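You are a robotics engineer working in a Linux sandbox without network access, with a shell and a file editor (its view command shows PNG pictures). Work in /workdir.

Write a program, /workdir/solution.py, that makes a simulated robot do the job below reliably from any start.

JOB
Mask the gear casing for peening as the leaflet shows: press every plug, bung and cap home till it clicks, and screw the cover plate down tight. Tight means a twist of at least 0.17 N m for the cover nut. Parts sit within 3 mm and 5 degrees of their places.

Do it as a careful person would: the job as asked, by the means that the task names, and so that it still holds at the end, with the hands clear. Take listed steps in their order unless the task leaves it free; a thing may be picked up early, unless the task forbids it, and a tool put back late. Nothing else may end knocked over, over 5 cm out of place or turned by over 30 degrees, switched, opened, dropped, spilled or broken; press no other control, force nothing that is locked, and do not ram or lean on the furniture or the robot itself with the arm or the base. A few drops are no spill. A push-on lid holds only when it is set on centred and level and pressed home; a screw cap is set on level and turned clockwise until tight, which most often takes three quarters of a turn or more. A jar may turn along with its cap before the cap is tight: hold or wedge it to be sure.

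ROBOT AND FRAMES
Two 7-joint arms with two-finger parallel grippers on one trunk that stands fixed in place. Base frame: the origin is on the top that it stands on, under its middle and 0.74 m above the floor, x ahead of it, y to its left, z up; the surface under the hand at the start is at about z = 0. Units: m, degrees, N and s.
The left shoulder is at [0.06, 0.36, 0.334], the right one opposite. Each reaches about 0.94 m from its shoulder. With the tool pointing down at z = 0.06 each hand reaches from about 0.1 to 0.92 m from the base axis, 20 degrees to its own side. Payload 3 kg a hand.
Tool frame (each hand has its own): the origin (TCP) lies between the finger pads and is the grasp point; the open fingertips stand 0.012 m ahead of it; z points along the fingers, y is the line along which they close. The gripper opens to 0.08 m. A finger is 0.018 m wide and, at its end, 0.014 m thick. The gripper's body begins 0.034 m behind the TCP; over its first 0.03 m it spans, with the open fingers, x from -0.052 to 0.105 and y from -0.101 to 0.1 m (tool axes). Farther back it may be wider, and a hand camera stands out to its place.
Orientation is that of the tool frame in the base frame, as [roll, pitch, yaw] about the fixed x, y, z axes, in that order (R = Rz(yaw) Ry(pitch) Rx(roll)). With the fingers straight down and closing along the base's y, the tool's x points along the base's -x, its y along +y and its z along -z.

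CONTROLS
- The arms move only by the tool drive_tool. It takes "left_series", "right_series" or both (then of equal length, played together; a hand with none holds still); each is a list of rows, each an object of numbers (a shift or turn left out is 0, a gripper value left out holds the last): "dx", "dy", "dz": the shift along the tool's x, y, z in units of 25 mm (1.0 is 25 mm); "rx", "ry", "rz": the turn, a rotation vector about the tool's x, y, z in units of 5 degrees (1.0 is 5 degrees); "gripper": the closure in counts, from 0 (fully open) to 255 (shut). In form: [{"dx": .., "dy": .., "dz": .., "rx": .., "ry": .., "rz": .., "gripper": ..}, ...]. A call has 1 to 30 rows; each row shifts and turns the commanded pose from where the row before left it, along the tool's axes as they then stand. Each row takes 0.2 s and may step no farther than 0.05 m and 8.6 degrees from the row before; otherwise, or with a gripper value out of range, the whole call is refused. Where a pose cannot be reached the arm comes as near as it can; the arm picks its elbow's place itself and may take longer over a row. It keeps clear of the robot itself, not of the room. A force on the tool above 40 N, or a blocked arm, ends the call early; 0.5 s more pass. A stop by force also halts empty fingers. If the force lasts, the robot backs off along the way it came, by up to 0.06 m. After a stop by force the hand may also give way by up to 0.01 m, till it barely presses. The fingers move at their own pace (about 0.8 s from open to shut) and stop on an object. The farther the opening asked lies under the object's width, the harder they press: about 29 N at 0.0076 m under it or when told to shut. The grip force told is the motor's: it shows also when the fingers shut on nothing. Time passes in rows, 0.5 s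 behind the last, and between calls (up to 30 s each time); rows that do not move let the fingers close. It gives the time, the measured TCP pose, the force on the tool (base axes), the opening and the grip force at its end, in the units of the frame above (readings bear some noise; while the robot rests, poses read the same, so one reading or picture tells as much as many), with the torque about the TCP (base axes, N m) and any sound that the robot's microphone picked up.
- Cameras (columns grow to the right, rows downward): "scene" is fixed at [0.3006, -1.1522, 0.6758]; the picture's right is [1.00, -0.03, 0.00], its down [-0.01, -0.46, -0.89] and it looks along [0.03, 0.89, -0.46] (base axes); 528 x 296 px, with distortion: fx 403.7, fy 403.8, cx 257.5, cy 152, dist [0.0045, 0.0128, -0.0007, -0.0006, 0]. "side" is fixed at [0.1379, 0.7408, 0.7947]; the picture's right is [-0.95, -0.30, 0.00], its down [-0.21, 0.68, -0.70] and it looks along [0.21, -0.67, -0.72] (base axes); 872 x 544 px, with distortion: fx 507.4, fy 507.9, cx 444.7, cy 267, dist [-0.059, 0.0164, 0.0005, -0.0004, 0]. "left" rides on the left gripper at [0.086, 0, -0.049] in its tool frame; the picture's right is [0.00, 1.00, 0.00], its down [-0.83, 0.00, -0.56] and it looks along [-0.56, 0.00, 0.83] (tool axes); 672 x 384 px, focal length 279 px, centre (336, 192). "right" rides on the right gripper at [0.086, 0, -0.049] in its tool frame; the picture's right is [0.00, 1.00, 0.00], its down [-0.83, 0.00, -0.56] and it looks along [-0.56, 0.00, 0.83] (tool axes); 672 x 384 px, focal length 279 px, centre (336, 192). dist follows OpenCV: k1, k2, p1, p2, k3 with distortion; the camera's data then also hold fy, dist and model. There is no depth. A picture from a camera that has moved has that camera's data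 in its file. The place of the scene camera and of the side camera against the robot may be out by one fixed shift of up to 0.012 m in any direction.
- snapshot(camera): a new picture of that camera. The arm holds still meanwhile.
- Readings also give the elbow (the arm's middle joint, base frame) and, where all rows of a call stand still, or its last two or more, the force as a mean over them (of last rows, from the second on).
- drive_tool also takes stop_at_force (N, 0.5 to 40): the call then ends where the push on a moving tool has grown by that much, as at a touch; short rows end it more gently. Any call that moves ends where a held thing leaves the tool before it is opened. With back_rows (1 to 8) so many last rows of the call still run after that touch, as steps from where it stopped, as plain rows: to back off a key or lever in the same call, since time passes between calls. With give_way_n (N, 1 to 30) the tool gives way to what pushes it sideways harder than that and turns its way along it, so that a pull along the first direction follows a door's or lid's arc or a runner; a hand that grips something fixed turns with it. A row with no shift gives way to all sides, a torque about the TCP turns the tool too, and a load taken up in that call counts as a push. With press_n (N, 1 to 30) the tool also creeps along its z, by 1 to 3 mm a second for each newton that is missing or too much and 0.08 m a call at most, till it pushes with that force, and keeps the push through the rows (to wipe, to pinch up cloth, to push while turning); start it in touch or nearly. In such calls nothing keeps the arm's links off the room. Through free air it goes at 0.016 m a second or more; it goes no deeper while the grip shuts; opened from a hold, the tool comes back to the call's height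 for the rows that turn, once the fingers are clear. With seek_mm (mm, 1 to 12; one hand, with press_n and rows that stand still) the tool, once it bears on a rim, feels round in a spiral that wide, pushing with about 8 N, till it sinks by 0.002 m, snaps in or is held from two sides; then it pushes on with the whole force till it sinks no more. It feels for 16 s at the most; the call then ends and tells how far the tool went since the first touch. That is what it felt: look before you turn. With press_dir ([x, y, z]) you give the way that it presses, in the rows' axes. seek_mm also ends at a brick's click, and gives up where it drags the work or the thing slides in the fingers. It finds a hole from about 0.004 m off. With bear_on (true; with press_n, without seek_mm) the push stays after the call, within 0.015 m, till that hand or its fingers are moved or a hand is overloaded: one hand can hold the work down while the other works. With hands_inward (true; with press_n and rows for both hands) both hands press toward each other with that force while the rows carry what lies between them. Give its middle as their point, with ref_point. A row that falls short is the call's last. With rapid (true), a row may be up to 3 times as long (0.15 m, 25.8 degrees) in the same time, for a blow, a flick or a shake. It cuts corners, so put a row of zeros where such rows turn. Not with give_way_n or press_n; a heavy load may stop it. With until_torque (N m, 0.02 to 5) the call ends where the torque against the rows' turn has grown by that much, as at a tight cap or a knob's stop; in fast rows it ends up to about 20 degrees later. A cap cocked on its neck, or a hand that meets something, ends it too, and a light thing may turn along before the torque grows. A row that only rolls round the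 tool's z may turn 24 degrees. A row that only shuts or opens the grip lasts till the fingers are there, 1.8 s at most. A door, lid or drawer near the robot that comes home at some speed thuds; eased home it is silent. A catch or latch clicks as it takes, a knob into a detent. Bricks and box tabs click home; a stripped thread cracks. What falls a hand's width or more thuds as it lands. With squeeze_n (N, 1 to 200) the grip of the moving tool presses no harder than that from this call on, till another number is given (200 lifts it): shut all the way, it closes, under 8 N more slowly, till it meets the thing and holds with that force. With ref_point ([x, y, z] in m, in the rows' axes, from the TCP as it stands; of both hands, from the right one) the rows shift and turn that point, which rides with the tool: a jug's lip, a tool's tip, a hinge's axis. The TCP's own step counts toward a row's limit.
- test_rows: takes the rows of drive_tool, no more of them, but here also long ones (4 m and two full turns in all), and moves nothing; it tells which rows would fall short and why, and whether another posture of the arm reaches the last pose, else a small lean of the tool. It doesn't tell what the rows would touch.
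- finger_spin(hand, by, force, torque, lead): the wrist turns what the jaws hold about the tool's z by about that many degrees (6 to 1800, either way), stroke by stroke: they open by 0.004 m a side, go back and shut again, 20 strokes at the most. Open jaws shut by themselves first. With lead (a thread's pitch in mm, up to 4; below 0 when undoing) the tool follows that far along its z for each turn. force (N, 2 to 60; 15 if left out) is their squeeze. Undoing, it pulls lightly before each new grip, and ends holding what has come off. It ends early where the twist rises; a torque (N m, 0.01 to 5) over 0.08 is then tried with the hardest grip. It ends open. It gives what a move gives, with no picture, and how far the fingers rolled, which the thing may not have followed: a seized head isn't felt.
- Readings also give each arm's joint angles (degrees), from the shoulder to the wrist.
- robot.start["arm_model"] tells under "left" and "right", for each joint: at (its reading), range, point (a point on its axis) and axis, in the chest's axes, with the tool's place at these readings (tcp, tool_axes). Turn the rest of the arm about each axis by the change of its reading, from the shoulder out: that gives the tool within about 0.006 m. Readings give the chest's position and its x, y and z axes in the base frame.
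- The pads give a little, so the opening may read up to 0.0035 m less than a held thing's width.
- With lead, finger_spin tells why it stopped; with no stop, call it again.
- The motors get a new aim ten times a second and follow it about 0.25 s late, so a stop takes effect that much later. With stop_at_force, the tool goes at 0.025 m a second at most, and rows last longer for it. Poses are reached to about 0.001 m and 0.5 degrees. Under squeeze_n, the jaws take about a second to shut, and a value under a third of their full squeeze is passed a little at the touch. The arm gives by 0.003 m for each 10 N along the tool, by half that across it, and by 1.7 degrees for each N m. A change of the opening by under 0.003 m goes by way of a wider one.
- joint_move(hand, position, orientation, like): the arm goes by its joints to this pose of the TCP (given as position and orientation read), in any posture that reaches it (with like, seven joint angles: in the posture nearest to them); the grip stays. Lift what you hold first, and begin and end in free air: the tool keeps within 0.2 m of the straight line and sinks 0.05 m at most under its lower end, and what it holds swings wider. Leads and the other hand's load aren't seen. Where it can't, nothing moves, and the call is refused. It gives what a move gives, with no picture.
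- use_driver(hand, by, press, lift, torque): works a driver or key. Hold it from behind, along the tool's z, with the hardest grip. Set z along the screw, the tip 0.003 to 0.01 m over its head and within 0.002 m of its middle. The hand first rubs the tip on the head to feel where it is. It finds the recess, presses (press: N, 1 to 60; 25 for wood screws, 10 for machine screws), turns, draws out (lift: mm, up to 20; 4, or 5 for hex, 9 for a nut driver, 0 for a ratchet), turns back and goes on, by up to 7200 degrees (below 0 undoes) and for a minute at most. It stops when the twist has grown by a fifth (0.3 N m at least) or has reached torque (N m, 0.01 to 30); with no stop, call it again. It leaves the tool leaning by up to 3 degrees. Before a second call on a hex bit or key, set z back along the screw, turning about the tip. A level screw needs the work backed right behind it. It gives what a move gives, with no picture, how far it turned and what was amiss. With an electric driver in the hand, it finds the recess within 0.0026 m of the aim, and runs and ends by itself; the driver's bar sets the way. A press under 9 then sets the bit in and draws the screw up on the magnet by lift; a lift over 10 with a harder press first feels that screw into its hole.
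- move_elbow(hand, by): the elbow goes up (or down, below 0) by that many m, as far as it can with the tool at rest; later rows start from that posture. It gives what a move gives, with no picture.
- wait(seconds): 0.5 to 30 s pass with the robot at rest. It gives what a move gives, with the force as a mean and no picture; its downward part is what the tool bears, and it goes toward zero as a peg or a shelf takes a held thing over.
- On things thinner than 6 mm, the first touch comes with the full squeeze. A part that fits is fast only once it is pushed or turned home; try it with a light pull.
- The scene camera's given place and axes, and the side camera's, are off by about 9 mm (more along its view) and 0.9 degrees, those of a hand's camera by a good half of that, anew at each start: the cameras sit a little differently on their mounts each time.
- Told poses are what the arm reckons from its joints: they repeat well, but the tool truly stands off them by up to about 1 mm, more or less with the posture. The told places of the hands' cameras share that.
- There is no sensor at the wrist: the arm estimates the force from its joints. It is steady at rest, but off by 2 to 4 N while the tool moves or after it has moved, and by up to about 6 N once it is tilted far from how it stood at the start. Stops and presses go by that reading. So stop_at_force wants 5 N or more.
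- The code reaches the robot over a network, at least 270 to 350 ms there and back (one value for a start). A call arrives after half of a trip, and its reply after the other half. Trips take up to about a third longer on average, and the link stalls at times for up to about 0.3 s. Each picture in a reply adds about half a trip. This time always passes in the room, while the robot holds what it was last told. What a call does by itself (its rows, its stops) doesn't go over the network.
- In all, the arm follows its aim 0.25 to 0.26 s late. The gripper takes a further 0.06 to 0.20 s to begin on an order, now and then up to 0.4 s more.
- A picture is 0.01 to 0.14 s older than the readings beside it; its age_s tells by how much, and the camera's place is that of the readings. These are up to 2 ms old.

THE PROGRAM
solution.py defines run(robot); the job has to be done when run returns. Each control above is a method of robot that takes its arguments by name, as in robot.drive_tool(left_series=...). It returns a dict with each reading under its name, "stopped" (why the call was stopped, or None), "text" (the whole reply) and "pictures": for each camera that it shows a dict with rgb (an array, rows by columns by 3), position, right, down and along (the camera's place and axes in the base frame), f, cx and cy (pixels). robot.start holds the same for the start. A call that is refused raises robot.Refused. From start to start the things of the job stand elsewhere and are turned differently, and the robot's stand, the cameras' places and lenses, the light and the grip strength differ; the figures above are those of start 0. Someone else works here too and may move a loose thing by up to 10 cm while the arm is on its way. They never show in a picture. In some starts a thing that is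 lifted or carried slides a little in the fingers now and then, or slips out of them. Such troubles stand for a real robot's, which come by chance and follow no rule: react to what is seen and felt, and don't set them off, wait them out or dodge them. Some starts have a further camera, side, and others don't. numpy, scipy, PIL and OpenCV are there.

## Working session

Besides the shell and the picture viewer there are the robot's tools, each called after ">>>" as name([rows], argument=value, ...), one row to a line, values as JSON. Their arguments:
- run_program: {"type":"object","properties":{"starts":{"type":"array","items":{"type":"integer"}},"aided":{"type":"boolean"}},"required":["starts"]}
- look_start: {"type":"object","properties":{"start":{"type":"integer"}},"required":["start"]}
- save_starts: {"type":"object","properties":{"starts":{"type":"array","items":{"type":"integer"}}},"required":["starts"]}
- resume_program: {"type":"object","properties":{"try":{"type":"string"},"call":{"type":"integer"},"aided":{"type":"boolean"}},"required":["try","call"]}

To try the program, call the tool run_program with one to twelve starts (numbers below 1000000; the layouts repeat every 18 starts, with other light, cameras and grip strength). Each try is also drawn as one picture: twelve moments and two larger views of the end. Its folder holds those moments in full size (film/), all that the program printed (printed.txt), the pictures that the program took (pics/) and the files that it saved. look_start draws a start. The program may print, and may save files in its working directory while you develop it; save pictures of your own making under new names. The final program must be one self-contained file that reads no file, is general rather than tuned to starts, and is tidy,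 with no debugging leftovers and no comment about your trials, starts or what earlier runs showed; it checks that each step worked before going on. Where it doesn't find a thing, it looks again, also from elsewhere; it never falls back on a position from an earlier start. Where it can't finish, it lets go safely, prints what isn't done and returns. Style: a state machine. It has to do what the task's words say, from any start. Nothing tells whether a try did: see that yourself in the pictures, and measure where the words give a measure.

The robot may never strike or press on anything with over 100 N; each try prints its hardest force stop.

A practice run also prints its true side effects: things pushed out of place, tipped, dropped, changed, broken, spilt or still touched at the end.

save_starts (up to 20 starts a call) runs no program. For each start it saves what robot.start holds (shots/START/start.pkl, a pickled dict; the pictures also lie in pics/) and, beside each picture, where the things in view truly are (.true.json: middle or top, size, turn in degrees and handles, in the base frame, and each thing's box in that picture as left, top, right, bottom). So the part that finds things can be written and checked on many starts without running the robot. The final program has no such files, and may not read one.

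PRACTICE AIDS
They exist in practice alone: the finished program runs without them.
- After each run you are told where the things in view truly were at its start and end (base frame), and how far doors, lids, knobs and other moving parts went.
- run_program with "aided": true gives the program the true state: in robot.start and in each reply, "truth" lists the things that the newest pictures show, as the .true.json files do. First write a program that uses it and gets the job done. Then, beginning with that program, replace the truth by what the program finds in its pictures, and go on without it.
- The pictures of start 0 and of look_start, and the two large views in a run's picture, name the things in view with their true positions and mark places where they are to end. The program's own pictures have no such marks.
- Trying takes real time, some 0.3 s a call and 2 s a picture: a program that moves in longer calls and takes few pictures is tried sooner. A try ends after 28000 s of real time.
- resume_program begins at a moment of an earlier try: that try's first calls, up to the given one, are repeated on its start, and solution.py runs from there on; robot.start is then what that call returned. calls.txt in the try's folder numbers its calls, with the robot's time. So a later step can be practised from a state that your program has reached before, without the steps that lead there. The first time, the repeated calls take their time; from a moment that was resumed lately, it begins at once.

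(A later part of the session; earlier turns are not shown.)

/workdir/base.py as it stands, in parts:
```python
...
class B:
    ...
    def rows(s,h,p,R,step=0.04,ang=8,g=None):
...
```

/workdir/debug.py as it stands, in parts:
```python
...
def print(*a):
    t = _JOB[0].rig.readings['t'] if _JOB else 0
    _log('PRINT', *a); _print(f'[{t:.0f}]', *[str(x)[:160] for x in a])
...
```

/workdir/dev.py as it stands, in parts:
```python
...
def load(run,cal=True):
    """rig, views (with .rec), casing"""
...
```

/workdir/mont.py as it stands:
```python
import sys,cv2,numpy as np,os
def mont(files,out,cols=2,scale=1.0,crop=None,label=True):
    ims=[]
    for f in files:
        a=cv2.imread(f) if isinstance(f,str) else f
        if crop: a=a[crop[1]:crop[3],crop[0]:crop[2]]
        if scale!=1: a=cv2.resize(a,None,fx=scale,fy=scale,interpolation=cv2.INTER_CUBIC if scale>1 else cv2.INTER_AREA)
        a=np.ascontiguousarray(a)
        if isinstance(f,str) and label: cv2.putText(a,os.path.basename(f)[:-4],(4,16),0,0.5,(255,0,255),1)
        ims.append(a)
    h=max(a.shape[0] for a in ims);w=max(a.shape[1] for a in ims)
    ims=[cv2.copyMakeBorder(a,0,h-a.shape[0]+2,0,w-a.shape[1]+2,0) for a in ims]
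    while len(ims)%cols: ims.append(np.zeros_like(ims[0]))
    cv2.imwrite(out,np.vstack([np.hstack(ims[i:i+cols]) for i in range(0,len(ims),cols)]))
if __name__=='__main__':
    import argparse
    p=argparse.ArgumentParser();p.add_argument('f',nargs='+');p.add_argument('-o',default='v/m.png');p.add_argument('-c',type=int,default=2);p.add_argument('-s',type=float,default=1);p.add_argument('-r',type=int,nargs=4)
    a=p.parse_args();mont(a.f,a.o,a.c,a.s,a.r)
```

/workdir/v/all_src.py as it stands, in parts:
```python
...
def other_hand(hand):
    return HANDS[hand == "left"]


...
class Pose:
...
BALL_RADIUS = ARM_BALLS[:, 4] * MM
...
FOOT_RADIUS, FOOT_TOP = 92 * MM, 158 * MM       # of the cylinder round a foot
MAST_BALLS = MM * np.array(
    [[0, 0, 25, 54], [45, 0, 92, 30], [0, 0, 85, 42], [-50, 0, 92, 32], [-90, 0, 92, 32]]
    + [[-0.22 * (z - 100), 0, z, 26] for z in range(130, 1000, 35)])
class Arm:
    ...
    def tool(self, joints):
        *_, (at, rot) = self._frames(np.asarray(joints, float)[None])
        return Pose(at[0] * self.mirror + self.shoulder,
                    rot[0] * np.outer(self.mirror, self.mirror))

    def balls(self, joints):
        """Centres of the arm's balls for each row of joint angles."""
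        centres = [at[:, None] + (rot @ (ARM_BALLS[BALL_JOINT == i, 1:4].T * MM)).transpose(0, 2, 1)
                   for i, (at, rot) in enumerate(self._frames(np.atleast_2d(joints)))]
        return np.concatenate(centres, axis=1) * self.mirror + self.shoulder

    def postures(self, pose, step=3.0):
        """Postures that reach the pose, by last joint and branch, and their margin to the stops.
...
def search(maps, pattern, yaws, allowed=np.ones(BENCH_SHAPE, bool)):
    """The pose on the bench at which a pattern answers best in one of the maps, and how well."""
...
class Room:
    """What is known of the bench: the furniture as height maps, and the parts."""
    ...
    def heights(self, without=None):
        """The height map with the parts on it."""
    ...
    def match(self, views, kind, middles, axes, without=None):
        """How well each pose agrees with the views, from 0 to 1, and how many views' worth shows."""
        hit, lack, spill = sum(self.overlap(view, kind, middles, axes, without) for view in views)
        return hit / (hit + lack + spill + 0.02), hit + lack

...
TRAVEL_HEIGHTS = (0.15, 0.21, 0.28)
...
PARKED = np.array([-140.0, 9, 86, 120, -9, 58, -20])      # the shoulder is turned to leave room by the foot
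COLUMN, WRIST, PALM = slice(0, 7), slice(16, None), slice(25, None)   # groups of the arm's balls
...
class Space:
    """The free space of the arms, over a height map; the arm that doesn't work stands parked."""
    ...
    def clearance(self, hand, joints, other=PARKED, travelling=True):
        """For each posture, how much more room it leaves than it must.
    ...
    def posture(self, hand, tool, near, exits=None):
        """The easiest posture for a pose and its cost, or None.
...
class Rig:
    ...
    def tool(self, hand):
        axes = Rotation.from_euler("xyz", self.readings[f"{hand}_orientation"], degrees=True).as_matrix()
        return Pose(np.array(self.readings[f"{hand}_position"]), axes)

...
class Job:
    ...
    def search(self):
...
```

```bash
cd /workdir; cat dev.py; grep -n "leant" runs/*/log.txt | cut -d: -f1 | sort | uniq -c; grep -n "blocked" runs/*/log.txt | cut -d: -f1 | sort | uniq -c;  grep -n "out of reach" runs/*/log.txt | cut -d: -f1 | sort | uniq -c; grep -m1 "out of reach" runs/030_start200/log.txt | cut -c1-400; ls runs/030_start203 runs/030_start203/film
```

```text
import glob,pickle,json,sys,time
_src=''.join(open(f).read() for f in sorted(glob.glob('/workdir/src/*.py')))
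open('/workdir/v/all_src.py','w').write(_src)
exec(compile(_src,'/workdir/v/all_src.py','exec'))
from mont import mont
np.set_printoptions(suppress=True,precision=2,linewidth=170)
def tool_of(d,h): return Pose(np.array(d[h+'_position']),Rotation.from_euler('xyz',d[h+'_orientation'],degrees=True).as_matrix())
import PIL.Image,os
class FakeRobot:
    class Refused(Exception): pass
    def __init__(s,n): s.start=pickle.load(open(f'/workdir/shots/{n%18}/start.pkl','rb'))
def load(run,cal=True):
    """rig, views (with .rec), casing"""
    d=f'/workdir/runs/{run}';n=int(run.split('start')[1]); robot=FakeRobot(n)
    if os.path.exists(d+'/start.pkl'): robot.start=pickle.load(open(d+'/start.pkl','rb'))
    rig=Rig(robot);V=[];casing=None
    files=sorted(f for f in glob.glob(d+'/pics/*.png') if not os.path.basename(f).startswith('000'))
    recs=pickle.load(open(d+'/views.pkl','rb'))
    assert len(files)==len(recs),(len(files),len(recs))
    if cal and os.path.exists(d+'/cal.pkl'):
        c=pickle.load(open(d+'/cal.pkl','rb'));casing=Pose(*c['casing'])
        for h in HANDS: rig.cameras[h].mount=Pose(*c['mounts'][h])
    class Lazy(list):
        def __getitem__(s,i):
            if isinstance(i,slice): return [s[j] for j in range(len(s))[i]]
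            v=list.__getitem__(s,i)
            if isinstance(v,tuple):
                f,r=v; rig.readings.update(r['readings'])
                v=rig.view(r['hand'],dict(r['picture'],rgb=np.array(PIL.Image.open(f).convert('RGB'))));v.rec=r;s[i]=v
            return v
        def __iter__(s): return (s[i] for i in range(len(s)))
    V=Lazy(zip(files,recs));V.recs=recs
    V.first=[rig.view(h,robot.start['pictures'][h]) for h in HANDS]
    return rig,V,casing
def outline_on(rgb,mask,col=(255,0,255),s=1):
    a=cv2.resize(rgb,None,fx=s,fy=s,interpolation=cv2.INTER_CUBIC) if s!=1 else rgb.copy()
    m=cv2.resize(mask.astype(np.float32),None,fx=s,fy=s,interpolation=cv2.INTER_LINEAR)>0.5
    cs,_=cv2.findContours(m.astype(np.uint8),cv2.RETR_LIST,cv2.CHAIN_APPROX_NONE); cv2.drawContours(a,cs,-1,col,1); return a
def bgr(a): return np.ascontiguousarray(a[...,::-1])
def truth(s):
    T={}
    for f in glob.glob(f'/workdir/shots/{s}/pics/*.true.json'):
        for t in json.load(open(f))['things']: T[(t['name'],tuple(t['centre']))]=t
    return list(T.values())
KIND={k.name:k for k in KINDS}
def rect(v,z,x0,x1,y0,y1,k=2,origin=(0,0),grid=20):
    X,Y=np.meshgrid(np.arange(x0,x1,1/k),np.arange(y0,y1,1/k),indexing='ij')
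    px,d=v.project(np.stack([X/1000+origin[0],Y/1000+origin[1],X*0+z/1000],-1))
    a=cv2.remap(bgr(v.rgb),px[...,0].astype(np.float32),px[...,1].astype(np.float32),cv2.INTER_CUBIC)
    for x in range(-1000,1000,grid):
        if x0<=x<x1: a[int((x-x0)*k),::4]=(255,0,255); cv2.putText(a,str(x),(0,int((x-x0)*k)),0,0.35,(0,255,255))
        if y0<=x<y1: a[::4,int((x-y0)*k)]=(255,0,255); cv2.putText(a,str(x),(int((x-y0)*k),10),0,0.3,(0,255,255))
    return a
def compare(room,s):
    T=truth(s);used=set();out=[]
    for t in T:
        c=[(np.linalg.norm(p.pose.p-t['centre']),i) for i,p in enumerate(room.loose) if p.kind.name==t['name']]
        d,i=min(c) if c else (1,None)
        if d>0.02: out.append(f"MISS {t['name']} {t['centre']} t{t['tilt']}"); continue
        used.add(i);p=room.loose[i];e=(p.pose.p-t['centre'])*1000
        if d>0.0035 or abs(p.tilt-t['tilt'])>6: out.append(f"{t['name']} {t['centre']} e{np.round(e,1)} t{t['tilt']}/{p.tilt:.0f} n{len(p.sights)}")
    for i,p in enumerate(room.loose):
        if i not in used: out.append(f"extra {p.kind.name} {np.round(p.pose.p*1000)} t{p.tilt:.0f} n{len(p.sights)}")
    return out
def hpic(room,h=None):
    h=room.heights() if h is None else h
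    return cv2.applyColorMap(np.uint8(np.clip(np.sqrt(np.maximum(h,0)/0.2),0,1)*255),cv2.COLORMAP_TURBO)
SURVEYS={0:'012_start0',**{s:f'017_start{s}' for s in range(1,6)},**{s:f'018_start{s}' for s in range(6,18)}}
def surveyed(s):
    rig,V,casing=load(SURVEYS[s]); vs=V[-14:]
    vs.sort(key=lambda v:v.tool.p[2]>0.25); vs=vs[:6]+V.first+vs[6:]
    room=Room();room.casing=casing;ok=room.furnish(vs);room.surveyed=True
    room.detect(vs);room.detect_plate(vs)
    return rig,room,vs,ok
      3 runs/024_start41/log.txt
      6 runs/030_start203/log.txt
     12 runs/024_start41/log.txt
     22 runs/030_start203/log.txt
    348 runs/013_start0/log.txt
     13 runs/015_start0/log.txt
      1 runs/019_start22/log.txt
      2 runs/019_start28/log.txt
     26 runs/030_start200/log.txt
  647 t1410.9 drive6 r [ 18.4  89.8 173.5] q [  21   59   83  121  -46   90 -138]  F [2.7 0.3 0.8] g25.2/0 e [  0.5  -4.  106.8]  right hand out of reach, approached as far as the arm can: row 2 (row 2: the arm would meet the other arm; short by 0.02 m and 0.0 degrees)
runs/030_start203:
cal.pkl
calls.txt
film
film.png
log.txt
pics
printed.txt
solution.py
start.pkl
views.pkl

runs/030_start203/film:
00_0s.png
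01_61s.png
02_133s.png
03_219s.png
04_348s.png
05_544s.png
06_834s.png
07_1057s.png
08_1301s.png
09_1607s.png
10_2014s.png
11_2382s.png
```

```bash
cd /workdir; grep -n "leant\|blocked" runs/024_start41/log.txt | cut -c1-330 | head -8; grep -n "leant" runs/030_start203/log.txt | cut -c1-400 | head -3;  grep -n "out of reach" runs/019_start2[28]/log.txt | cut -c1-330
cat > t60.py <<'E'
from dev import *
rig,V,casing=load('030_start203')
sp=Space(rig.arms,np.zeros_like(Room().heights()))
def terms(hand,q):
    arm,second=rig.arms[hand],rig.arms[other_hand(hand)]
    b=arm.balls(np.array([q],float))[0]
    out={}
    fixed=np.vstack([arm.foot,MAST_BALLS,second.foot])
    def g(I,o,r):
        d=np.linalg.norm(b[I][:,None]-o,axis=-1)-BALL_RADIUS[I][:,None]-r
        i,j=np.unravel_index(d.argmin(),d.shape); return round(d.min()*1000),np.arange(len(b))[I][i],j
    print(hand,q,'clear',sp.clearance(hand,np.array([q],float),travelling=False))
    print('  fixed',g(slice(8,None),fixed[:,:3],fixed[:,3]),'other',g(slice(8,None),second.balls(PARKED)[0],BALL_RADIUS),'col',g(WRIST,b[COLUMN],BALL_RADIUS[COLUMN]))
    print('  low', [(i,np.round(b[i]*1000).astype(int).tolist(),round((b[i,2]-BALL_RADIUS[i])*1000)) for i in np.argsort(b[8:25,2]-BALL_RADIUS[8:25])[:4]+8])
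    for each in (arm,second):
        beside=np.linalg.norm(b[:,:2]-each.shoulder[:2],axis=-1)-FOOT_RADIUS
        r=(np.hypot(np.maximum(beside,0),np.maximum(b[:,2]-FOOT_TOP,0))-BALL_RADIUS)[8:]
        print('  foot',round(r.min()*1000),r.argmin()+8)
for q in ([-105,59,41,160,-143,-11,13],[-110,47,52,166,-136,-18,16],[-108,49,49,165,-136,-16,14]): terms('left',q)
terms('right',[21,59,83,121,-46,90,-138])
E
python3 t60.py
```

```text
679:  432 t1035.5 drive3 l [312.4 305.1 125.2] q [-108   53   46  164 -139  -14   14]  F [-1.   1.2 -0.7] g14.5/38 e [ 1.2 -0.3 18. ]  the left forearm leant on something, up to 34 N STOP 3 (left): the arm was blocked
680:PRINT Halted in carry: stopped in row 3 (left hand): the arm was blocked; the commanded pose is now the measured one
685:  434 t1038.1 drive3 l [311.3 304.2 144.1] q [-110   49   50  166 -136  -17   14]  F [-0.8  2.7  0.4] g14.5/38 e [ 0.2 -1.3 36.5]  the left forearm leant on something, up to 4 N STOP 2 (left): the arm was blocked (arm near the robot's body)
686:PRINT Halted in carry: stopped in row 2 (left hand): the arm was blocked (arm near the robot's body); the commanded pose is now the measured one
691:  436 t1040.5 drive3 l [311.3 305.7 144.1] q [-110   48   50  166 -135  -17   13]  F [-1.   2.9  0.4] g14.5/38 e [ 0.2  0.2 36.5]  the left forearm leant on something, up to 6 N STOP 2 (left): the arm was blocked (arm near the robot's body)
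692:PRINT Halted in carry: stopped in row 2 (left hand): the arm was blocked (arm near the robot's body); the commanded pose is now the measured one
703:  440 t1046.4 drive15 l [311.  306.1  89.7] q [-105   59   41  160 -144  -11   14]  F [-2.   3.3  0.7] g14.5/38 e [ 0.   0.3 11.5] {'stop_at_force': 18} STOP 10 (left): the arm was blocked (arm near the robot's body)
705:  442 t1048.9 drive10 l [310.9 306.2  91.6] q [-105   59   41  160 -143  -11   14]  F [-1.3  2.5 -0.3] g14.5/37 e [-0.1  0.1 -1.1] {'press_n': 12, 'seek_mm': 3} STOP 3 (left): the arm was blocked (arm near the robot's body)
870:  561 t1270.7 drive15 l [313.1 306.3  91.6] q [-105   59   41  160 -143  -11   13]  F [-0.8 -4.  -1.4] g14.5/42 e [ 0.8  1.6 12.8] {'stop_at_force': 18} the left forearm leant on something, up to 40 N hardest press of base, trunk or arm so far: 38 N STOP 8 (left): the arm was blocked (forearm on the robot's body)
871:  562 t1271.9 drive2 l [313.2 306.3  94.3] q [-105   59   42  160 -142  -11   13]  F [-3.1 -5.3 -1.1] g14.5/42 e [ 0.1  0.  -0.3]  the left forearm leant on something, up to 6 N hardest press of base, trunk or arm so far: 38 N
948:  595 t1315.9 drive15 l [311.9 305.2  89. ] q [-105   60   41  160 -143  -11   13]  F [-2.9 -9.8  2.7] g14.5/42 e [-0.4  0.5 10.7] {'stop_at_force': 18} the left forearm leant on something, up to 38 N hardest press of base, trunk or arm so far: 38 N STOP 9 (left): the arm was blocked (forearm on the robot's body)
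runs/019_start22/log.txt:163:  118 t246.5 drive27 l [ 419.6 -317.1   70.8] q [ 73  81 -18  26  -7  85 -63]  F [-0.7  0.3  1.4] g45.0/23 e [-0.3  0.6 49. ] {'stop_at_force': 6} left hand out of reach, approached as far as the arm can: row 8 (row 8: the arm is stretched; short by 0.001 m and 6.0 degrees)
runs/019_start28/log.txt:257:  182 t438.5 drive12 l [306.6 -23.8  84.9] q [ -27   67   78  138  -83   65 -209]  F [1.5 0.4 3.6] g24.0/21 e [1.4 0.  0.8] {'until_torque': 0.25} left hand out of reach, approached as far as the arm can: row 6 (row 6: joint 7 at its end (1 is at the shoulder); short by 0.0 m and 20.0 degrees)
runs/019_start28/log.txt:262:  186 t451.4 drive12 l [306.3 -24.   87.9] q [ -28   74   80  139  -87   71 -209]  F [ 2.6 -0.8  2.2] g23.9/20 e [ 0.4 -0.4  0.6] {'until_torque': 0.25} left hand out of reach, approached as far as the arm can: row 7 (row 7: joint 7 at its end (1 is at the shoulder); short by 0.0 m and 15.0 degrees)
left [-105, 59, 41, 160, -143, -11, 13] clear [-0.01]
  fixed (31, np.int64(18), np.int64(2)) other (593, np.int64(30), np.int64(3)) col (42, np.int64(18), np.int64(0))
  low [(np.int64(18), [148, 476, 122], 69), (np.int64(19), [187, 492, 130], 78), (np.int64(20), [219, 505, 137], 85), (np.int64(23), [258, 398, 165], 119)]
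  foot 1 18
  foot 567 30
left [-110, 47, 52, 166, -136, -18, 16] clear [-0.01]
  fixed (45, np.int64(18), np.int64(2)) other (574, np.int64(30), np.int64(3)) col (28, np.int64(21), np.int64(4))
  low [(np.int64(18), [151, 477, 176], 123), (np.int64(19), [190, 492, 186], 134), (np.int64(20), [222, 504, 194], 142), (np.int64(23), [256, 396, 223], 177)]
  foot 6 18
  foot 565 30
left [-108, 49, 49, 165, -136, -16, 14] clear [-0.01]
  fixed (40, np.int64(18), np.int64(2)) other (579, np.int64(30), np.int64(3)) col (35, np.int64(21), np.int64(4))
  low [(np.int64(18), [150, 475, 167], 114), (np.int64(19), [189, 491, 176], 124), (np.int64(20), [221, 504, 182], 130), (np.int64(23), [258, 396, 210], 164)]
  foot 2 18
  foot 566 30
right [21, 59, 83, 121, -46, 90, -138] clear [-0.02]
  fixed (40, np.int64(18), np.int64(20)) other (7, np.int64(21), np.int64(3)) col (226, np.int64(16), np.int64(5))
  low [(np.int64(23), [18, 150, 285], 239), (np.int64(24), [68, 146, 278], 244), (np.int64(22), [18, 177, 335], 288), (np.int64(20), [76, 129, 384], 332)]
  foot 247 8
  foot 60 35
```

View /workdir/runs/030_start203/film/08_1301s.png

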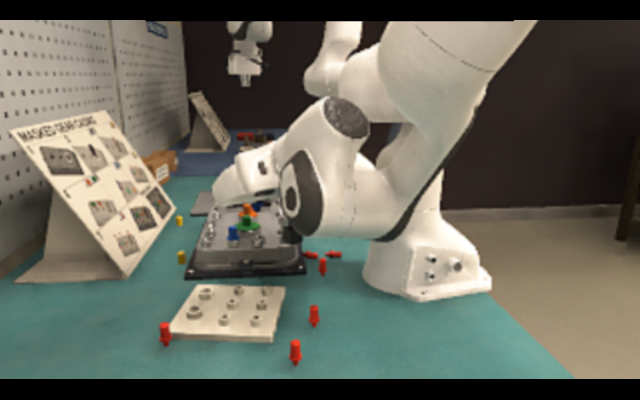

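```bash
cd /workdir; sed -n '556,560p' runs/030_start203/calls.txt | cut -c1-400; python3 - <<'E'
import pickle
s=pickle.load(open('/workdir/runs/030_start203/start.pkl','rb'))
print(s['arm_model']['left']['range'],s['arm_model']['right']['range'])
E
grep -h " joint " runs/02[4-9]*/log.txt runs/030*/log.txt | python3 -c "
import sys,re,collections
import numpy as np
C=collections.Counter();rows=[]
for l in sys.stdin:
    m=re.search(r'joint (.) \[(.*?)\] q \[(.*?)\] d(\d+)',l)
    if m:
        d=int(m.group(4));C[d]+=1
        rows.append((d,m.group(1),m.group(2),np.array(m.group(3).split(),int)))
print(sorted(C.items()))
Q=np.array([r[3] for r in rows])
print('q4',np.histogram(Q[:,3],range(0,181,10))[0]); print('q6',np.histogram(Q[:,5],range(-40,181,10))[0])
for r in rows:
    if r[0]>=6: print(r)
" | head -80
```

```text
556 1261.0 s joint_move
557 1263.7 s joint_move
558 1266.2 s joint_move
559 1267.6 s drive_tool
560 1268.0 s snapshot
[[-164.0, 164.0], [-99.0, 99.0], [-164.0, 164.0], [6.0, 174.0], [-164.0, 164.0], [-33.0, 179.0], [-209.0, 119.0]] [[-164.0, 164.0], [-99.0, 99.0], [-164.0, 164.0], [6.0, 174.0], [-164.0, 164.0], [-33.0, 179.0], [-209.0, 119.0]]
[(0, 1856), (1, 2851), (2, 2546), (3, 1242), (4, 452), (5, 224), (6, 131), (7, 99), (8, 79), (9, 52), (10, 44), (11, 38), (12, 32), (13, 21), (14, 16), (15, 11), (16, 15), (17, 16), (18, 12), (19, 11), (20, 12), (21, 2), (22, 5), (23, 5), (24, 6), (25, 6), (26, 3), (27, 5), (28, 6), (29, 2), (30, 4), (31, 2), (32, 1), (34, 1), (36, 1), (37, 1), (38, 2), (40, 1), (42, 1), (43, 1), (44, 1), (46, 2), (54, 1), (56, 1), (62, 1), (83, 1), (109, 1), (119, 1)]
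q4 [   0    0    0    4   10   67   89  127  213  310  548  825 2595 1910
 1328 1314  483    1]
q6 [   0    0   17    4   11   10  663 1906 1464 2648 1660  411  410  576
   36    8    0    0    0    0    0    0]
(6, 'r', '290.4  16.2 200. ', array([ 75,  -1, -21, 140,  18,  54,  42]))
(14, 'r', '282.6  25.6 200. ', array([ 76,   3, -14, 133,  -4,  61, -12]))
(10, 'l', '281.8   6.3 199.7', array([ 47,  -1,  12, 139,  -5,  60, -12]))
(21, 'l', '530.9 483.3 225.1', array([-47,   1,  34, 134,  -6,  51,  14]))
(13, 'r', ' 528.2 -531.8  210.2', array([-10,   2, -10, 136,   0,  42,  10]))
(6, 'l', '533.6 273.  205.1', array([-21,  -1,  32, 141,  -5,  38, -38]))
(7, 'r', '441.1 -98.3 149.8', array([ 13,   5,  21, 145,  -4,  31,  22]))
(18, 'r', ' 630.7 -491.8  370.7', array([-62,   0,  50, 115,  -6,  56,   1]))
(6, 'l', '533.2 540.1 229.8', array([-79,   6,  57, 130,  -2,  52,  -3]))
(14, 'l', '573.4 376.4 278.6', array([-65,  -1,  66, 127, -10,  57, -40]))
(10, 'l', '419.8 530.1 150. ', array([ -7,  -2, -19, 150,   4,  42,  16]))
(18, 'l', '432.4 551.4 150.7', array([  -4,   -2,  -24,  153,   -2,   29, -146]))
(10, 'l', '431.1 547.7 150.3', array([ -18,   -2,   -9,  154,   -1,   29, -146]))
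(6, 'l', '360.   92.2 150.4', array([  38,   -4,    4,  156,    0,   28, -168]))
(16, 'l', '479.6 548.1 210.7', array([-63,  -1,  41, 138,  -8,  51, -73]))
(25, 'l', '449.7 249.5 194.1', array([  -5,   -1,   21,  140,   -2,   62, -118]))
(6, 'r', '215.5  39.7 149.6', array([  90,    0,  -22,  151,   -1,   30, -156]))
(7, 'l', '306.1  76.  150.2', array([  32,    3,   11,  143,   15,   60, -161]))
(6, 'l', '433.3 308.  131.8', array([  13,    3,   -5,  146,    1,   50, -182]))
(7, 'l', '424.8 632.7 150.1', array([ -26,    6,  -10,  141,    0,   41, -187]))
(9, 'l', '514.1 334.6 150.2', array([ -3,   3,   6, 146,  -1,  31,   4]))
(24, 'l', '500.2 392.  149.9', array([-14,   1,  10, 148,  -1,  30,  86]))
(13, 'l', '500.5 419.2 149.9', array([-16,   2,   8, 148,   0,  30,  81]))
(8, 'l', '340.4  77.2 149.8', array([ 42,  -5,   3, 156,   1,  29,  45]))
(8, 'r', '267.7  42.6 150.6', array([  50,    3,   13,  146,   -1,   31, -177]))
(25, 'r', '340.4  54.7 199.5', array([ 24,   1,  30, 143,  30,  28, 105]))
(6, 'l', '340.3  56.3 150.5', array([ 50,  -3,  -2, 154,  -1,  29,  48]))
(6, 'l', '269.8  32.7 150.1', array([ 61,  -6,  -4, 158,  -1,  28,  58]))
(11, 'l', '418.5 547.8 150. ', array([  -8,    3,  -21,  144,    8,   51, -170]))
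(27, 'l', '432.7 572.3 150. ', array([ -36,    0,    7,  151,    0,   29, -149]))
(13, 'l', '419.  549.4 150.6', array([ -51,   -2,   16,  153, -126,    6,  -45]))
(11, 'l', '472.5 330.5 150. ', array([-24,  -3,  29, 154,   3,  29, -28]))
(7, 'l', '339.9  26.9 149.5', array([ -3,   1,  52, 150,  -1,  30,  51]))
(6, 'r', '374.7  26.8 149.8', array([  34,   10,   16,  138,   -5,   33, -176]))
(7, 'r', ' 380.6 -364.9  149.7', array([   3,   -5,   -6,  153,    5,   58, -171]))
(6, 'r', ' 444.6 -420.5  150.3', array([  -4,   -6,   -5,  158,   -2,   28, -188]))
(6, 'l', '517.5 492.6 150.2', array([-19,   6,   2, 142,  -1,  32, -46]))
(8, 'l', '267.4  -7.9 150.2', array([ 51,  -1,  10, 152,   0,  29,  30]))
(8, 'r', '353.8 -33.8 199.6', array([-33,  -1,  77, 138,  16,  56,  33]))
(10, 'r', ' 473.8 -381.   150.1', array([   6,   -2,  -10,  154,   -1,   29, -182]))
(6, 'r', ' 450.2 -357.9  149.7', array([ -7,  -6,   8, 158,   1,  28,  89]))
(6, 'r', ' 374.1 -122.5  150.4', array([ 10,  -1,  25, 148,   7,  46,  15]))
(17, 'r', '340.2 -43.1 149.6', array([ 17,  -1,  31, 152,   2,  29,  32]))
(17, 'r', '339.6 -43.4 149.8', array([ 17,  -2,  32, 152,   2,  29,  33]))
(7, 'l', '340.3  37.4 150.2', array([  5,  -1,  44, 151,   1,  29, -27]))
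(10, 'r', '224.8  28.3 150.1', array([  53,   -1,   14,  152,    1,   30, -174]))
(6, 'r', '190.4  19.  149.9', array([ 49,  -5,  23, 156,   4,  29,  98]))
(6, 'r', '266.2  -9.2 150.3', array([ 58,  -4,   2, 155,   1,  29,  59]))
(14, 'l', '346.2 -22.3 199.3', array([ 98,  -1, -48, 142,  28,  39,  78]))
(8, 'r', '190.6  70.7 150.5', array([ 56,   2,  17, 147,  -3,  30,  45]))
(8, 'l', '391.2 484.2 149.8', array([ -15,   -2,   -5,  150,   -3,   54, -183]))
(11, 'l', '410.8 142.  150.3', array([  38,   -3,   -6,  154,   -1,   29, -162]))
(10, 'l', '515.1 309.6 149.7', array([  5,   4,   2, 146,  -1,  30, -23]))
(14, 'r', ' 451.4 -202.   239.8', array([  0,  -1,  26, 131, -10,  74, -18]))
(9, 'l', '350.1  14.3 200. ', array([ 21,   2,  25, 136,  15,  56,  36]))
(6, 'l', '487.8 231.3 150.1', array([ 15,   5,   2, 141,  -1,  44,  -2]))
(9, 'l', '457.8 478.5 149.7', array([-29,  -2,  12, 154,   1,  29,  42]))
(11, 'l', '449.5 511.1 149.8', array([-27,  -2,   6, 153,   0,  29, -51]))
(46, 'l', '482.1 295.4 150. ', array([ -20,   -1,   29,  151,    1,   29, -142]))
(15, 'r', '218.1  29.  149.9', array([ 78,  -2, -10, 152,   0,  29,  68]))
(7, 'r', '207.3  98.2 150.4', array([ 59,   7,  12, 141,  -2,  32, -77]))
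(8, 'r', ' 412.7 -108.2  149.4', array([-19,   0,  55, 150,  -1,  29,  36]))
(30, 'l', '467.7 293.4 149.8', array([ -1,   0,  16, 150, -41,  40, -51]))
(14, 'l', '457.5 478.1 150.3', array([-24,  -3,   7, 154,   1,  29,  43]))
(10, 'l', '447.7 513.1 149.4', array([-22,  -2,   1, 153,   0,  29, -52]))
(62, 'r', ' 543.1 -542.6  293.3', array([-17,   0,  -2, 123,  -6,  62,   2]))
(6, 'r', '319.4 -64.8 150. ', array([ 41,  -6,   8, 157,   1,  28,  42]))
(10, 'l', '580.7 461.6 300.3', array([  1,  -4, -12, 130,   1,  48,  48]))
(12, 'r', ' 404.7 -109.4  149.7', array([ 21,  -1,  15, 151,   1,  30, -54]))
(6, 'r', '422.6 -91.7 149.9', array([  39,    3,   -2,  147,    0,   31, -144]))
(8, 'r', '404.4 -91.8 150.5', array([  40,    1,   -2,  149,    2,   30, -144]))
(24, 'l', '348.8 674.9 150. ', array([ -97,   -1,   50,  151,    2,   29, -169]))
(10, 'l', '413.4 141.7 149.9', array([  42,   -2,  -10,  154,   -1,   29, -178]))
(11, 'l', '429.2 485.6 150. ', array([-32,  -2,  11, 149,   9,  45,  18]))
(11, 'l', '265.8 289.7 150. ', array([ 12,  -4,   0, 157,   9,  76,   6]))Traceback (most recent call last):
  File "<string>", line 14, in <module>
    if r[0]>=6: print(r)
                ~~~~~^^^
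BrokenPipeError: [Errno 32] Broken pipe
```

```bash
cd /workdir; python3 - <<'E'
import glob,re,numpy as np
for f in sorted(glob.glob('runs/0[2-3]*/log.txt')+glob.glob('runs/019*/log.txt')):
    st='';out=[]
    for l in open(f):
        if re.match('[A-Z]+ ',l) and not l.startswith('PRINT'): st=l.strip()
        m=re.search(r't([\d.]+) drive\d* (.) \[(.*?)\] q \[(.*?)\]',l)
        if m:
            q=np.array(m.group(4).split(),int)
            if (q[5]<12 or abs(q[4])>100 and not st.startswith('TIGHTEN')) and (not out or out[-1][0]!=st): out.append((st,m.group(1),m.group(2),m.group(3),q.tolist()))
    for o in out[:4]: print(f[5:-8],*o)
E
```

```text
019_start18 CARRY wide plug 722.4 l 387.8 547.5  65.3 [-24, 12, -15, 162, -41, -4, 48]
019_start18 LAY wide plug 726.9 l 387.7 547.8  15.3 [-12, 25, -24, 158, -38, -15, 49]
019_start18 GRIP small plug 1105.2 l 440.9 445.9  27.8 [-18, 19, 4, 155, -7, 6, 37]
019_start19 GRIP small plug 1176.8 r 216.5  29.   30.  [51, 21, 12, 150, -22, 10, 84]
019_start20 GRIP cover plate 129.0 r 320.  -64.7  18.2 [46, 21, 1, 154, -6, 5, -134]
019_start22 GRIP large bung 689.4 r 377.8 -93.7  30.  [44, 20, -3, 151, 8, 9, -11]
019_start23 GRIP small bung 495.3 r  444.  -196.6   30.5 [27, 20, -3, 150, 4, 11, -190]
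019_start23 GRIP small plug 919.2 l 439.8 529.2  27.8 [-23, 20, 0, 151, 2, 9, -26]
019_start23 CARRY small plug 1032.0 r  420.5 -369.3   64.9 [2, 8, -8, 164, -24, 2, 17]
019_start23 LAY small plug 1036.3 r  420.7 -370.1   14.8 [10, 22, -15, 161, -24, -8, 22]
019_start24 GRIP cover plate 242.8 l 440.2 470.3  13.5 [-23, 22, 4, 153, -15, 5, -5]
019_start24 APPROACH cover nut 433.4 l  138.7 -245.2   68.4 [54, 37, 27, 129, 4, -7, -36]
019_start24 GRIP cover nut 438.3 l  139.1 -244.8   18.1 [57, 44, 24, 125, 3, -10, -37]
019_start24 GRIP small plug 860.1 l 461.8 340.4  27.6 [12, 20, -6, 153, 15, 8, -188]
019_start25 GRIP stud cap 645.0 r  443.4 -318.9   18.8 [4, 20, 1, 155, -3, 5, 8]
019_start26 GRIP small bung 455.3 r 182.5  61.1  27.7 [69, 22, 4, 147, -6, 11, 48]
019_start26 GRIP large bung 478.6 r  392.1 -176.3   31.  [27, 17, 2, 157, -2, 6, 15]
019_start26 CARRY stud cap 711.0 l 268.7  32.6 108.7 [146, 31, -82, 152, -118, 4, -185]
019_start26 SET stud cap 716.8 l 268.8  31.8  74.4 [133, 29, -66, 150, -123, 9, -179]
019_start28 GRIP stud cap 792.4 r  503.6 -394.9   13.7 [4, 26, -6, 144, 14, 11, -135]
019_start28 GRIP small plug 966.5 l 450.  440.8  26.8 [-23, 20, 7, 153, -20, 7, 64]
019_start29 APPROACH small plug 1142.1 r  506.9 -382.3   66.9 [65, 44, -68, 152, 128, 69, 41]
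019_start29 GRIP small plug 1147.1 r  506.4 -383.3   16.7 [61, 51, -60, 147, 129, 66, 43]
024_start32 GRIP cover plate 175.1 l 500.7 420.5  14.1 [-12, 25, 3, 145, -6, 10, 86]
024_start32 GRIP stud cap 859.2 r 205.2  80.4  17.9 [61, 26, 8, 142, -14, 11, 81]
024_start33 APPROACH stud cap 822.1 l 415.9 546.5  67.4 [-50, 13, 18, 149, -145, 18, -26]
024_start33 GRIP stud cap 826.8 l 415.8 546.6  17.1 [-49, 23, 19, 148, -150, 29, -20]
024_start33 GRIP small plug 978.4 l 473.1 330.6  28.5 [-14, 21, 13, 150, -27, 10, -6]
024_start34 GRIP stud cap 893.0 r 183.    9.8  13.9 [60, 22, 6, 154, -23, 6, 59]
024_start36 GRIP small plug 1068.2 l 441.3 446.8  29.  [-7, 18, -3, 155, 11, 7, -21]
024_start37 GRIP small plug 1246.2 r 217.5  28.5  30.5 [74, 20, -4, 150, 10, 9, 60]
024_start38 GRIP cover plate 141.8 r 320.4 -64.9  17.2 [45, 21, 3, 154, -2, 6, 43]
024_start38 SET cover plate 273.9 l 339.6 176.6  77.1 [31, 2, 2, 167, 0, 11, 33]
024_start39 GRIP stud cap 1090.3 r 333.5 -96.   24.2 [48, 19, -3, 156, 5, 6, -34]
024_start39 GRIP small plug 1324.8 l 464.1 389.9  28.7 [-16, 20, 8, 152, -16, 9, -68]
024_start40 GRIP large bung 500.3 r 378.1 -94.5  33.4 [31, 19, 6, 151, -15, 10, -68]
024_start40 GRIP stud cap 853.6 r 287.8  41.2  14.  [61, 26, 0, 142, 0, 11, -30]
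024_start41 GRIP small bung 852.1 r  443.6 -196.4   32.8 [22, 20, 1, 151, -1, 10, -21]
024_start41 GRIP large bung 883.6 r 164.7   5.8  28.1 [61, 18, 8, 156, -21, 6, 44]
024_start41 GRIP wide plug 985.8 l 463.7 341.1  15.5 [-7, 22, 8, 150, 5, 11, -134]
024_start41 CARRY wide plug 1035.5 l 312.4 305.1 125.2 [-108, 53, 46, 164, -139, -14, 14]
025_start42 LAY cover plate 217.3 l 440.5 470.   18.2 [-10, 21, -4, 153, 7, 8, -111]
025_start42 GRIP cover plate 237.5 l 440.5 471.2  13.8 [-13, 22, -2, 154, 7, 4, -111]
025_start42 APPROACH cover nut 471.0 l  138.4 -244.9   68.4 [54, 37, 25, 128, -8, -7, -25]
025_start42 GRIP cover nut 475.9 l  138.9 -245.1   17.2 [59, 44, 20, 125, -8, -10, -26]
025_start44 GRIP large bung 513.1 r  392.1 -177.2   32.8 [30, 17, -1, 158, 2, 6, -93]
025_start45 GRIP cover plate 184.7 r 372.3 -99.7  18.  [44, 22, -2, 152, 8, 7, -28]
025_start45 GRIP cover nut 428.7 r 180.5  68.9  15.  [72, 25, 2, 145, -3, 10, 47]
025_start46 GRIP small plug 1077.2 l 464.9 294.1  27.7 [9, 20, 0, 152, 0, 8, -66]
025_start49 LAY cover plate 144.2 r  469.2 -419.7   16.5 [-12, 22, 2, 150, -7, 8, -93]
025_start49 GRIP cover plate 164.2 r  469.7 -421.7   14.6 [-12, 23, 2, 150, -7, 7, -93]
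025_start51 CARRY stud cap 1496.5 l 423.9 549.9  66.  [-52, 16, 31, 156, 51, -4, -74]
025_start51 LAY stud cap 1501.1 l 423.4 550.8  15.1 [-60, 30, 37, 152, 48, -15, -77]
025_start51 GRIP small plug 1677.5 l 473.8 330.9  28.3 [-17, 22, 15, 150, -30, 11, -4]
025_start52 LAY cover plate 215.6 l 539.6 481.9  18.6 [-13, 28, -1, 138, 6, 11, -109]
025_start52 GRIP stud cap 1031.3 r 182.9   9.6  14.2 [66, 22, 2, 154, -12, 4, 51]
025_start59 GRIP small bung 809.3 r  443.4 -197.    32.1 [25, 20, -1, 151, 3, 10, -144]
025_start59 GRIP small plug 1311.8 l 440.7 528.7  29.2 [-8, 21, -11, 150, 24, 11, 48]
025_start59 LAY small plug 1429.2 r  420.9 -371.3   16.6 [1, 19, 0, 158, 16, 6, -104]
026_start54 GRIP small plug 1044.3 l 440.1 446.   29.3 [-13, 18, 0, 155, -2, 6, 19]
026_start55 GRIP small plug 1160.6 r 218.8  29.5  29.6 [74, 20, -4, 150, 9, 10, 61]
026_start55 APPROACH small plug 1405.7 l 381.7 509.   67.  [-29, 7, -2, 163, 143, 39, 8]
026_start55 GRIP small plug 1410.4 l 382.4 509.   17.3 [-32, 19, 0, 159, 147, 46, 1]
026_start56 GRIP cover plate 129.9 r 320.6 -65.5  18.2 [47, 21, 1, 154, -4, 5, -134]
026_start58 GRIP large bung 552.2 r 378.8 -94.5  32.3 [40, 19, 0, 151, 6, 9, 35]
026_start58 GRIP stud cap 874.9 r 288.3  40.6  13.6 [57, 26, 2, 142, -8, 10, -23]
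026_start60 APPROACH cover nut 223.9 l  138.4 -244.7   68.7 [54, 37, 27, 129, 1, -7, -34]
026_start60 GRIP cover nut 228.9 l  137.6 -244.9   17.3 [58, 44, 23, 125, 1, -10, -34]
026_start60 GRIP small plug 875.9 l 461.4 340.   28.9 [3, 19, 0, 154, -3, 6, -190]
026_start62 GRIP large bung 527.8 r  392.  -176.4   32.6 [27, 17, 2, 157, -1, 6, 75]
026_start62 APPROACH stud cap 696.6 l  132.7 -246.8   68.  [44, 40, 36, 126, -4, 0, -47]
026_start62 GRIP stud cap 701.8 l  132.  -246.4   17.4 [47, 47, 32, 123, -5, -4, -48]
026_start69 CARRY stud cap 815.9 l 423.6 549.8  66.3 [-47, 14, 24, 157, 35, -1, -59]
026_start69 LAY stud cap 820.5 l 423.5 549.9  15.4 [-50, 27, 26, 154, 33, -11, -61]
026_start69 GRIP small plug 994.9 l 473.6 330.5  28.5 [-8, 20, 8, 150, -17, 10, -13]
027_start100 GRIP small plug 1557.8 l 448.4 440.8  29.4 [-13, 19, 1, 154, -2, 8, -10]
027_start103 LAY cover plate 143.8 r  479.9 -408.8   18.2 [-2, 23, -3, 148, 5, 10, 79]
027_start105 CARRY stud cap 811.8 l 423.  549.7  66.  [-51, 16, 31, 155, 53, -3, -76]
027_start105 LAY stud cap 816.5 l 423.3 550.2  15.6 [-58, 30, 36, 152, 50, -14, -78]
027_start105 GRIP small plug 885.5 l 473.9 330.5  29.  [3, 20, 1, 151, -2, 10, -24]
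027_start106 GRIP small bung 510.3 r  437.3 -225.8   33.4 [27, 18, -5, 154, 11, 9, -184]
027_start107 GRIP large bung 632.9 r  413.2 -542.5   28.3 [-32, 19, 2, 154, -10, 6, -170]
027_start108 GRIP small plug 1022.2 l 441.6 446.7  29.4 [-20, 18, 5, 155, -14, 7, -2]
028_start100 GRIP small plug 983.0 l 464.7 293.4  27.7 [12, 20, -2, 152, 3, 8, 7]
028_start110 GRIP cover plate 133.8 r 320.7 -65.1  17.8 [46, 21, 1, 154, -5, 5, 46]
028_start111 GRIP stud cap 747.1 r  464.7 -166.7   14.9 [18, 26, 5, 145, -14, 9, 21]
028_start112 GRIP large bung 473.9 r 377.3 -94.4  33.6 [39, 19, 1, 152, 3, 8, 67]
028_start113 GRIP small bung 436.2 r  442.4 -196.7   32.2 [26, 20, -2, 151, 3, 10, -174]
028_start113 CARRY wide plug 633.8 l 311.  304.2 107.1 [-112, 65, 71, 160, 149, -12, 105]
028_start113 SET wide plug 638.4 l 312.5 304.7  82.7 [-109, 67, 65, 158, 146, -10, 104]
028_start113 RELEASE wide plug 640.8 l 310.6 304.2 149.3 [-118, 63, 81, 162, 156, -16, 105]
028_start114 APPROACH cover nut 240.6 l  139.  -244.5   68.5 [55, 37, 26, 129, 1, -8, -34]
028_start114 GRIP cover nut 245.4 l  138.7 -244.8   17.6 [58, 44, 23, 125, 0, -10, -34]
028_start114 GRIP small plug 881.6 l 460.8 341.   29.1 [2, 19, 0, 152, -8, 10, -125]
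028_start115 GRIP cover nut 312.1 l 169.4 -32.2  17.7 [54, 23, 21, 149, 38, 10, 50]
028_start116 GRIP large bung 679.5 r  392.6 -177.1   32.7 [26, 17, 2, 157, -1, 6, 74]
028_start119 LAY small plug 1238.2 r  425.1 -564.6   13.7 [-19, 24, -5, 148, 36, 10, -104]
029_start118 GRIP small plug 1014.3 l 448.3 440.8  28.6 [-16, 19, 3, 154, -8, 7, -66]
029_start121 GRIP cover plate 164.2 r  470.1 -419.2   15.2 [-17, 23, 5, 150, -14, 8, 91]
029_start122 LAY small plug 1078.6 r  418.9 -371.9   16.3 [11, 19, -11, 158, -1, 6, -43]
029_start123 GRIP stud cap 705.1 r  528.3 -360.    14.4 [-1, 27, 1, 141, 0, 10, -16]
029_start123 CARRY stud cap 785.2 l 423.2 549.6  66.4 [-48, 15, 26, 156, 43, -3, -66]
029_start123 LAY stud cap 789.9 l 424.  550.4  15.2 [-54, 28, 31, 153, 41, -13, -69]
029_start123 GRIP small plug 969.1 l 473.5 330.4  29.3 [-15, 21, 14, 150, -25, 11, -8]
029_start124 CARRY stud cap 687.6 r 262.3 190.  102.6 [58, 35, 28, 124, -109, 76, -29]
029_start124 SET stud cap 693.1 r 262.4 190.9  69.8 [59, 40, 26, 122, -111, 77, -27]
029_start124 RELEASE stud cap 695.8 r 261.8 190.4 149.4 [56, 28, 29, 127, -105, 74, -33]
029_start126 GRIP small plug 982.8 l 441.  446.2  29.2 [-17, 18, 3, 155, -7, 6, -7]
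029_start127 GRIP small plug 997.5 r 218.5  29.4  30.3 [71, 20, -2, 150, 4, 10, 65]
030_start200 GRIP cover plate 125.9 r 321.3 -64.6  17.2 [48, 21, 0, 154, -3, 5, -136]
030_start201 APPROACH cover nut 612.0 l 447.4 588.4  67.6 [5, 23, -41, 151, -49, -12, 69]
030_start201 GRIP cover nut 616.6 l 447.3 588.2  16.7 [8, 37, -42, 148, -42, -23, 70]
030_start201 GRIP small plug 1724.7 l 463.6 390.1  29.6 [1, 19, -4, 153, 6, 8, -8]
030_start202 GRIP large bung 1192.6 r 377.5 -90.5  33.2 [48, 20, -6, 150, 7, 11, 5]
030_start202 GRIP stud cap 1591.8 r 287.9  40.5  16.3 [57, 26, 5, 144, 12, 4, -42]
030_start203 GRIP small bung 671.6 r  444.1 -196.7   33.7 [20, 19, 2, 151, -6, 9, -168]
030_start203 CARRY wide plug 1267.6 l 312.3 304.8 107.3 [-106, 56, 44, 162, -142, -12, 14]
030_start203 SET wide plug 1270.7 l 313.1 306.3  91.6 [-105, 59, 41, 160, -143, -11, 13]
030_start203 REPLAN wide plug 1274.8 l 312.2 305.1 149.9 [-110, 47, 52, 166, -136, -18, 16]
030_start204 LAY cover plate 146.3 r  418.7 -566.5   17.6 [-49, 23, 17, 149, 21, 11, -143]
030_start204 APPROACH cover nut 228.6 l  139.5 -245.3   69.1 [55, 36, 25, 129, 1, -8, -33]
030_start204 GRIP cover nut 234.1 l  139.2 -245.2   18.  [49, 46, 29, 122, -8, 1, -44]
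030_start204 GRIP stud cap 790.2 r  458.  -417.5   17.4 [-10, 21, 1, 152, 0, 6, -9]
030_start205 GRIP cover nut 273.5 l 168.3 -32.2  16.5 [44, 25, 27, 150, 19, 10, 65]
030_start205 CARRY stud cap 1457.4 r 258.7 142.2 104.  [23, 57, 66, 128, -112, 104, -34]
030_start205 SET stud cap 1463.0 r 261.1 142.8  71.  [26, 60, 62, 126, -115, 105, -32]
030_start205 RELEASE stud cap 1465.5 r 258.9 142.7 149.9 [19, 53, 71, 129, -108, 105, -37]
030_start206 GRIP large bung 1071.0 r  393.5 -177.    32.  [28, 17, 1, 157, 4, 6, 71]
030_start207 GRIP cover nut 449.6 r 179.5  68.7  15.  [62, 26, 9, 144, -19, 11, 88]
030_start208 APPROACH cover nut 819.1 r  415.3 -472.7   68.6 [-12, 10, 3, 161, -132, 43, -10]
030_start208 GRIP cover nut 831.1 r  416.2 -473.5   20.  [-10, 22, 4, 155, -123, 49, -5]
030_start208 LAY cover nut 856.8 r  419.7 -465.1   17.8 [-11, 20, -3, 156, 9, 7, 67]
030_start208 APPROACH stud cap 1638.4 r  601.1 -218.8   75.2 [-62, 68, 61, 138, -6, -10, 98]
```

```bash
cd /workdir; cat > t60.py <<'E'
from dev import *
rig,V,casing=load('030_start203')
sp=Space(rig.arms,np.zeros_like(Room().heights()))
hand='left';arm=rig.arms[hand]
t=arm.tool([-105,59,41,160,-143,-11,13]); t=Pose(np.array([.3123,.3047,.079]),t.R)
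low,m=arm.postures(t); low=low[m>0];m=m[m>0]
c=sp.clearance(hand,low,travelling=False)
for q,a,b in zip(low,m,c):
    if b>-0.03 and q[1]>0: print(np.round(q).astype(int),round(a),round(b*1000))
print(sp.posture(hand,t,np.array([-27,32,14,102,10,89,18]),[np.r_[t.p[:2],h] for h in TRAVEL_HEIGHTS]))
E
python3 t60.py
```

```text
[-112   68   75  168  104  -11 -207] 2 19
[-113   69   75  169  101  -11 -204] 5 19
[-113   69   76  170   98  -12 -201] 4 19
[-114   71   76  170   95  -13 -198] 4 19
[-110   49   79  173   91    7 -186] 1 19
[-104   61   38  159 -139  -10    6] 15 -26
[-104   61   38  159 -141  -10    9] 15 -20
[-104   61   39  159 -144  -10   12] 15 -15
[-104   62   40  158 -146  -10   15] 16 -9
[-104   62   41  158 -148  -10   18] 16 -3
[-104   62   41  157 -151  -10   21] 13 3
[-104   62   42  157 -153  -10   24] 11 8
[-104   63   43  157 -155  -10   27] 9 14
[-105   63   44  156 -158  -10   30] 6 19
[-105   63   45  156 -160  -10   33] 4 19
[-105   63   45  156 -162  -10   36] 2 19
[-107   65   59  156  163  -10   81] 1 19
[-107   65   59  156  161  -10   84] 3 19
[-107   66   60  156  159  -10   87] 5 19
[-107   66   61  156  156  -10   90] 8 19
[-107   66   62  157  154  -10   93] 10 19
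[-108   66   63  157  152  -10   96] 12 19
[-108   66   64  158  149  -10   99] 15 19
[-108   66   64  158  147  -10  102] 16 19
[-108   66   65  158  145  -10  105] 14 19
[-108   66   66  159  142  -10  108] 11 19
[-109   66   67  159  140  -10  111] 8 19
[-109   67   68  160  138  -10  114] 5 19
[-109   67   68  160  135  -10  117] 2 19
[-112   56   78  173   89    1 -186] 1 19
(array([-117.06,   62.48,   81.28,  162.01,  156.53,  -15.87,  105.  ]), np.float64(6.381106974617782))
```

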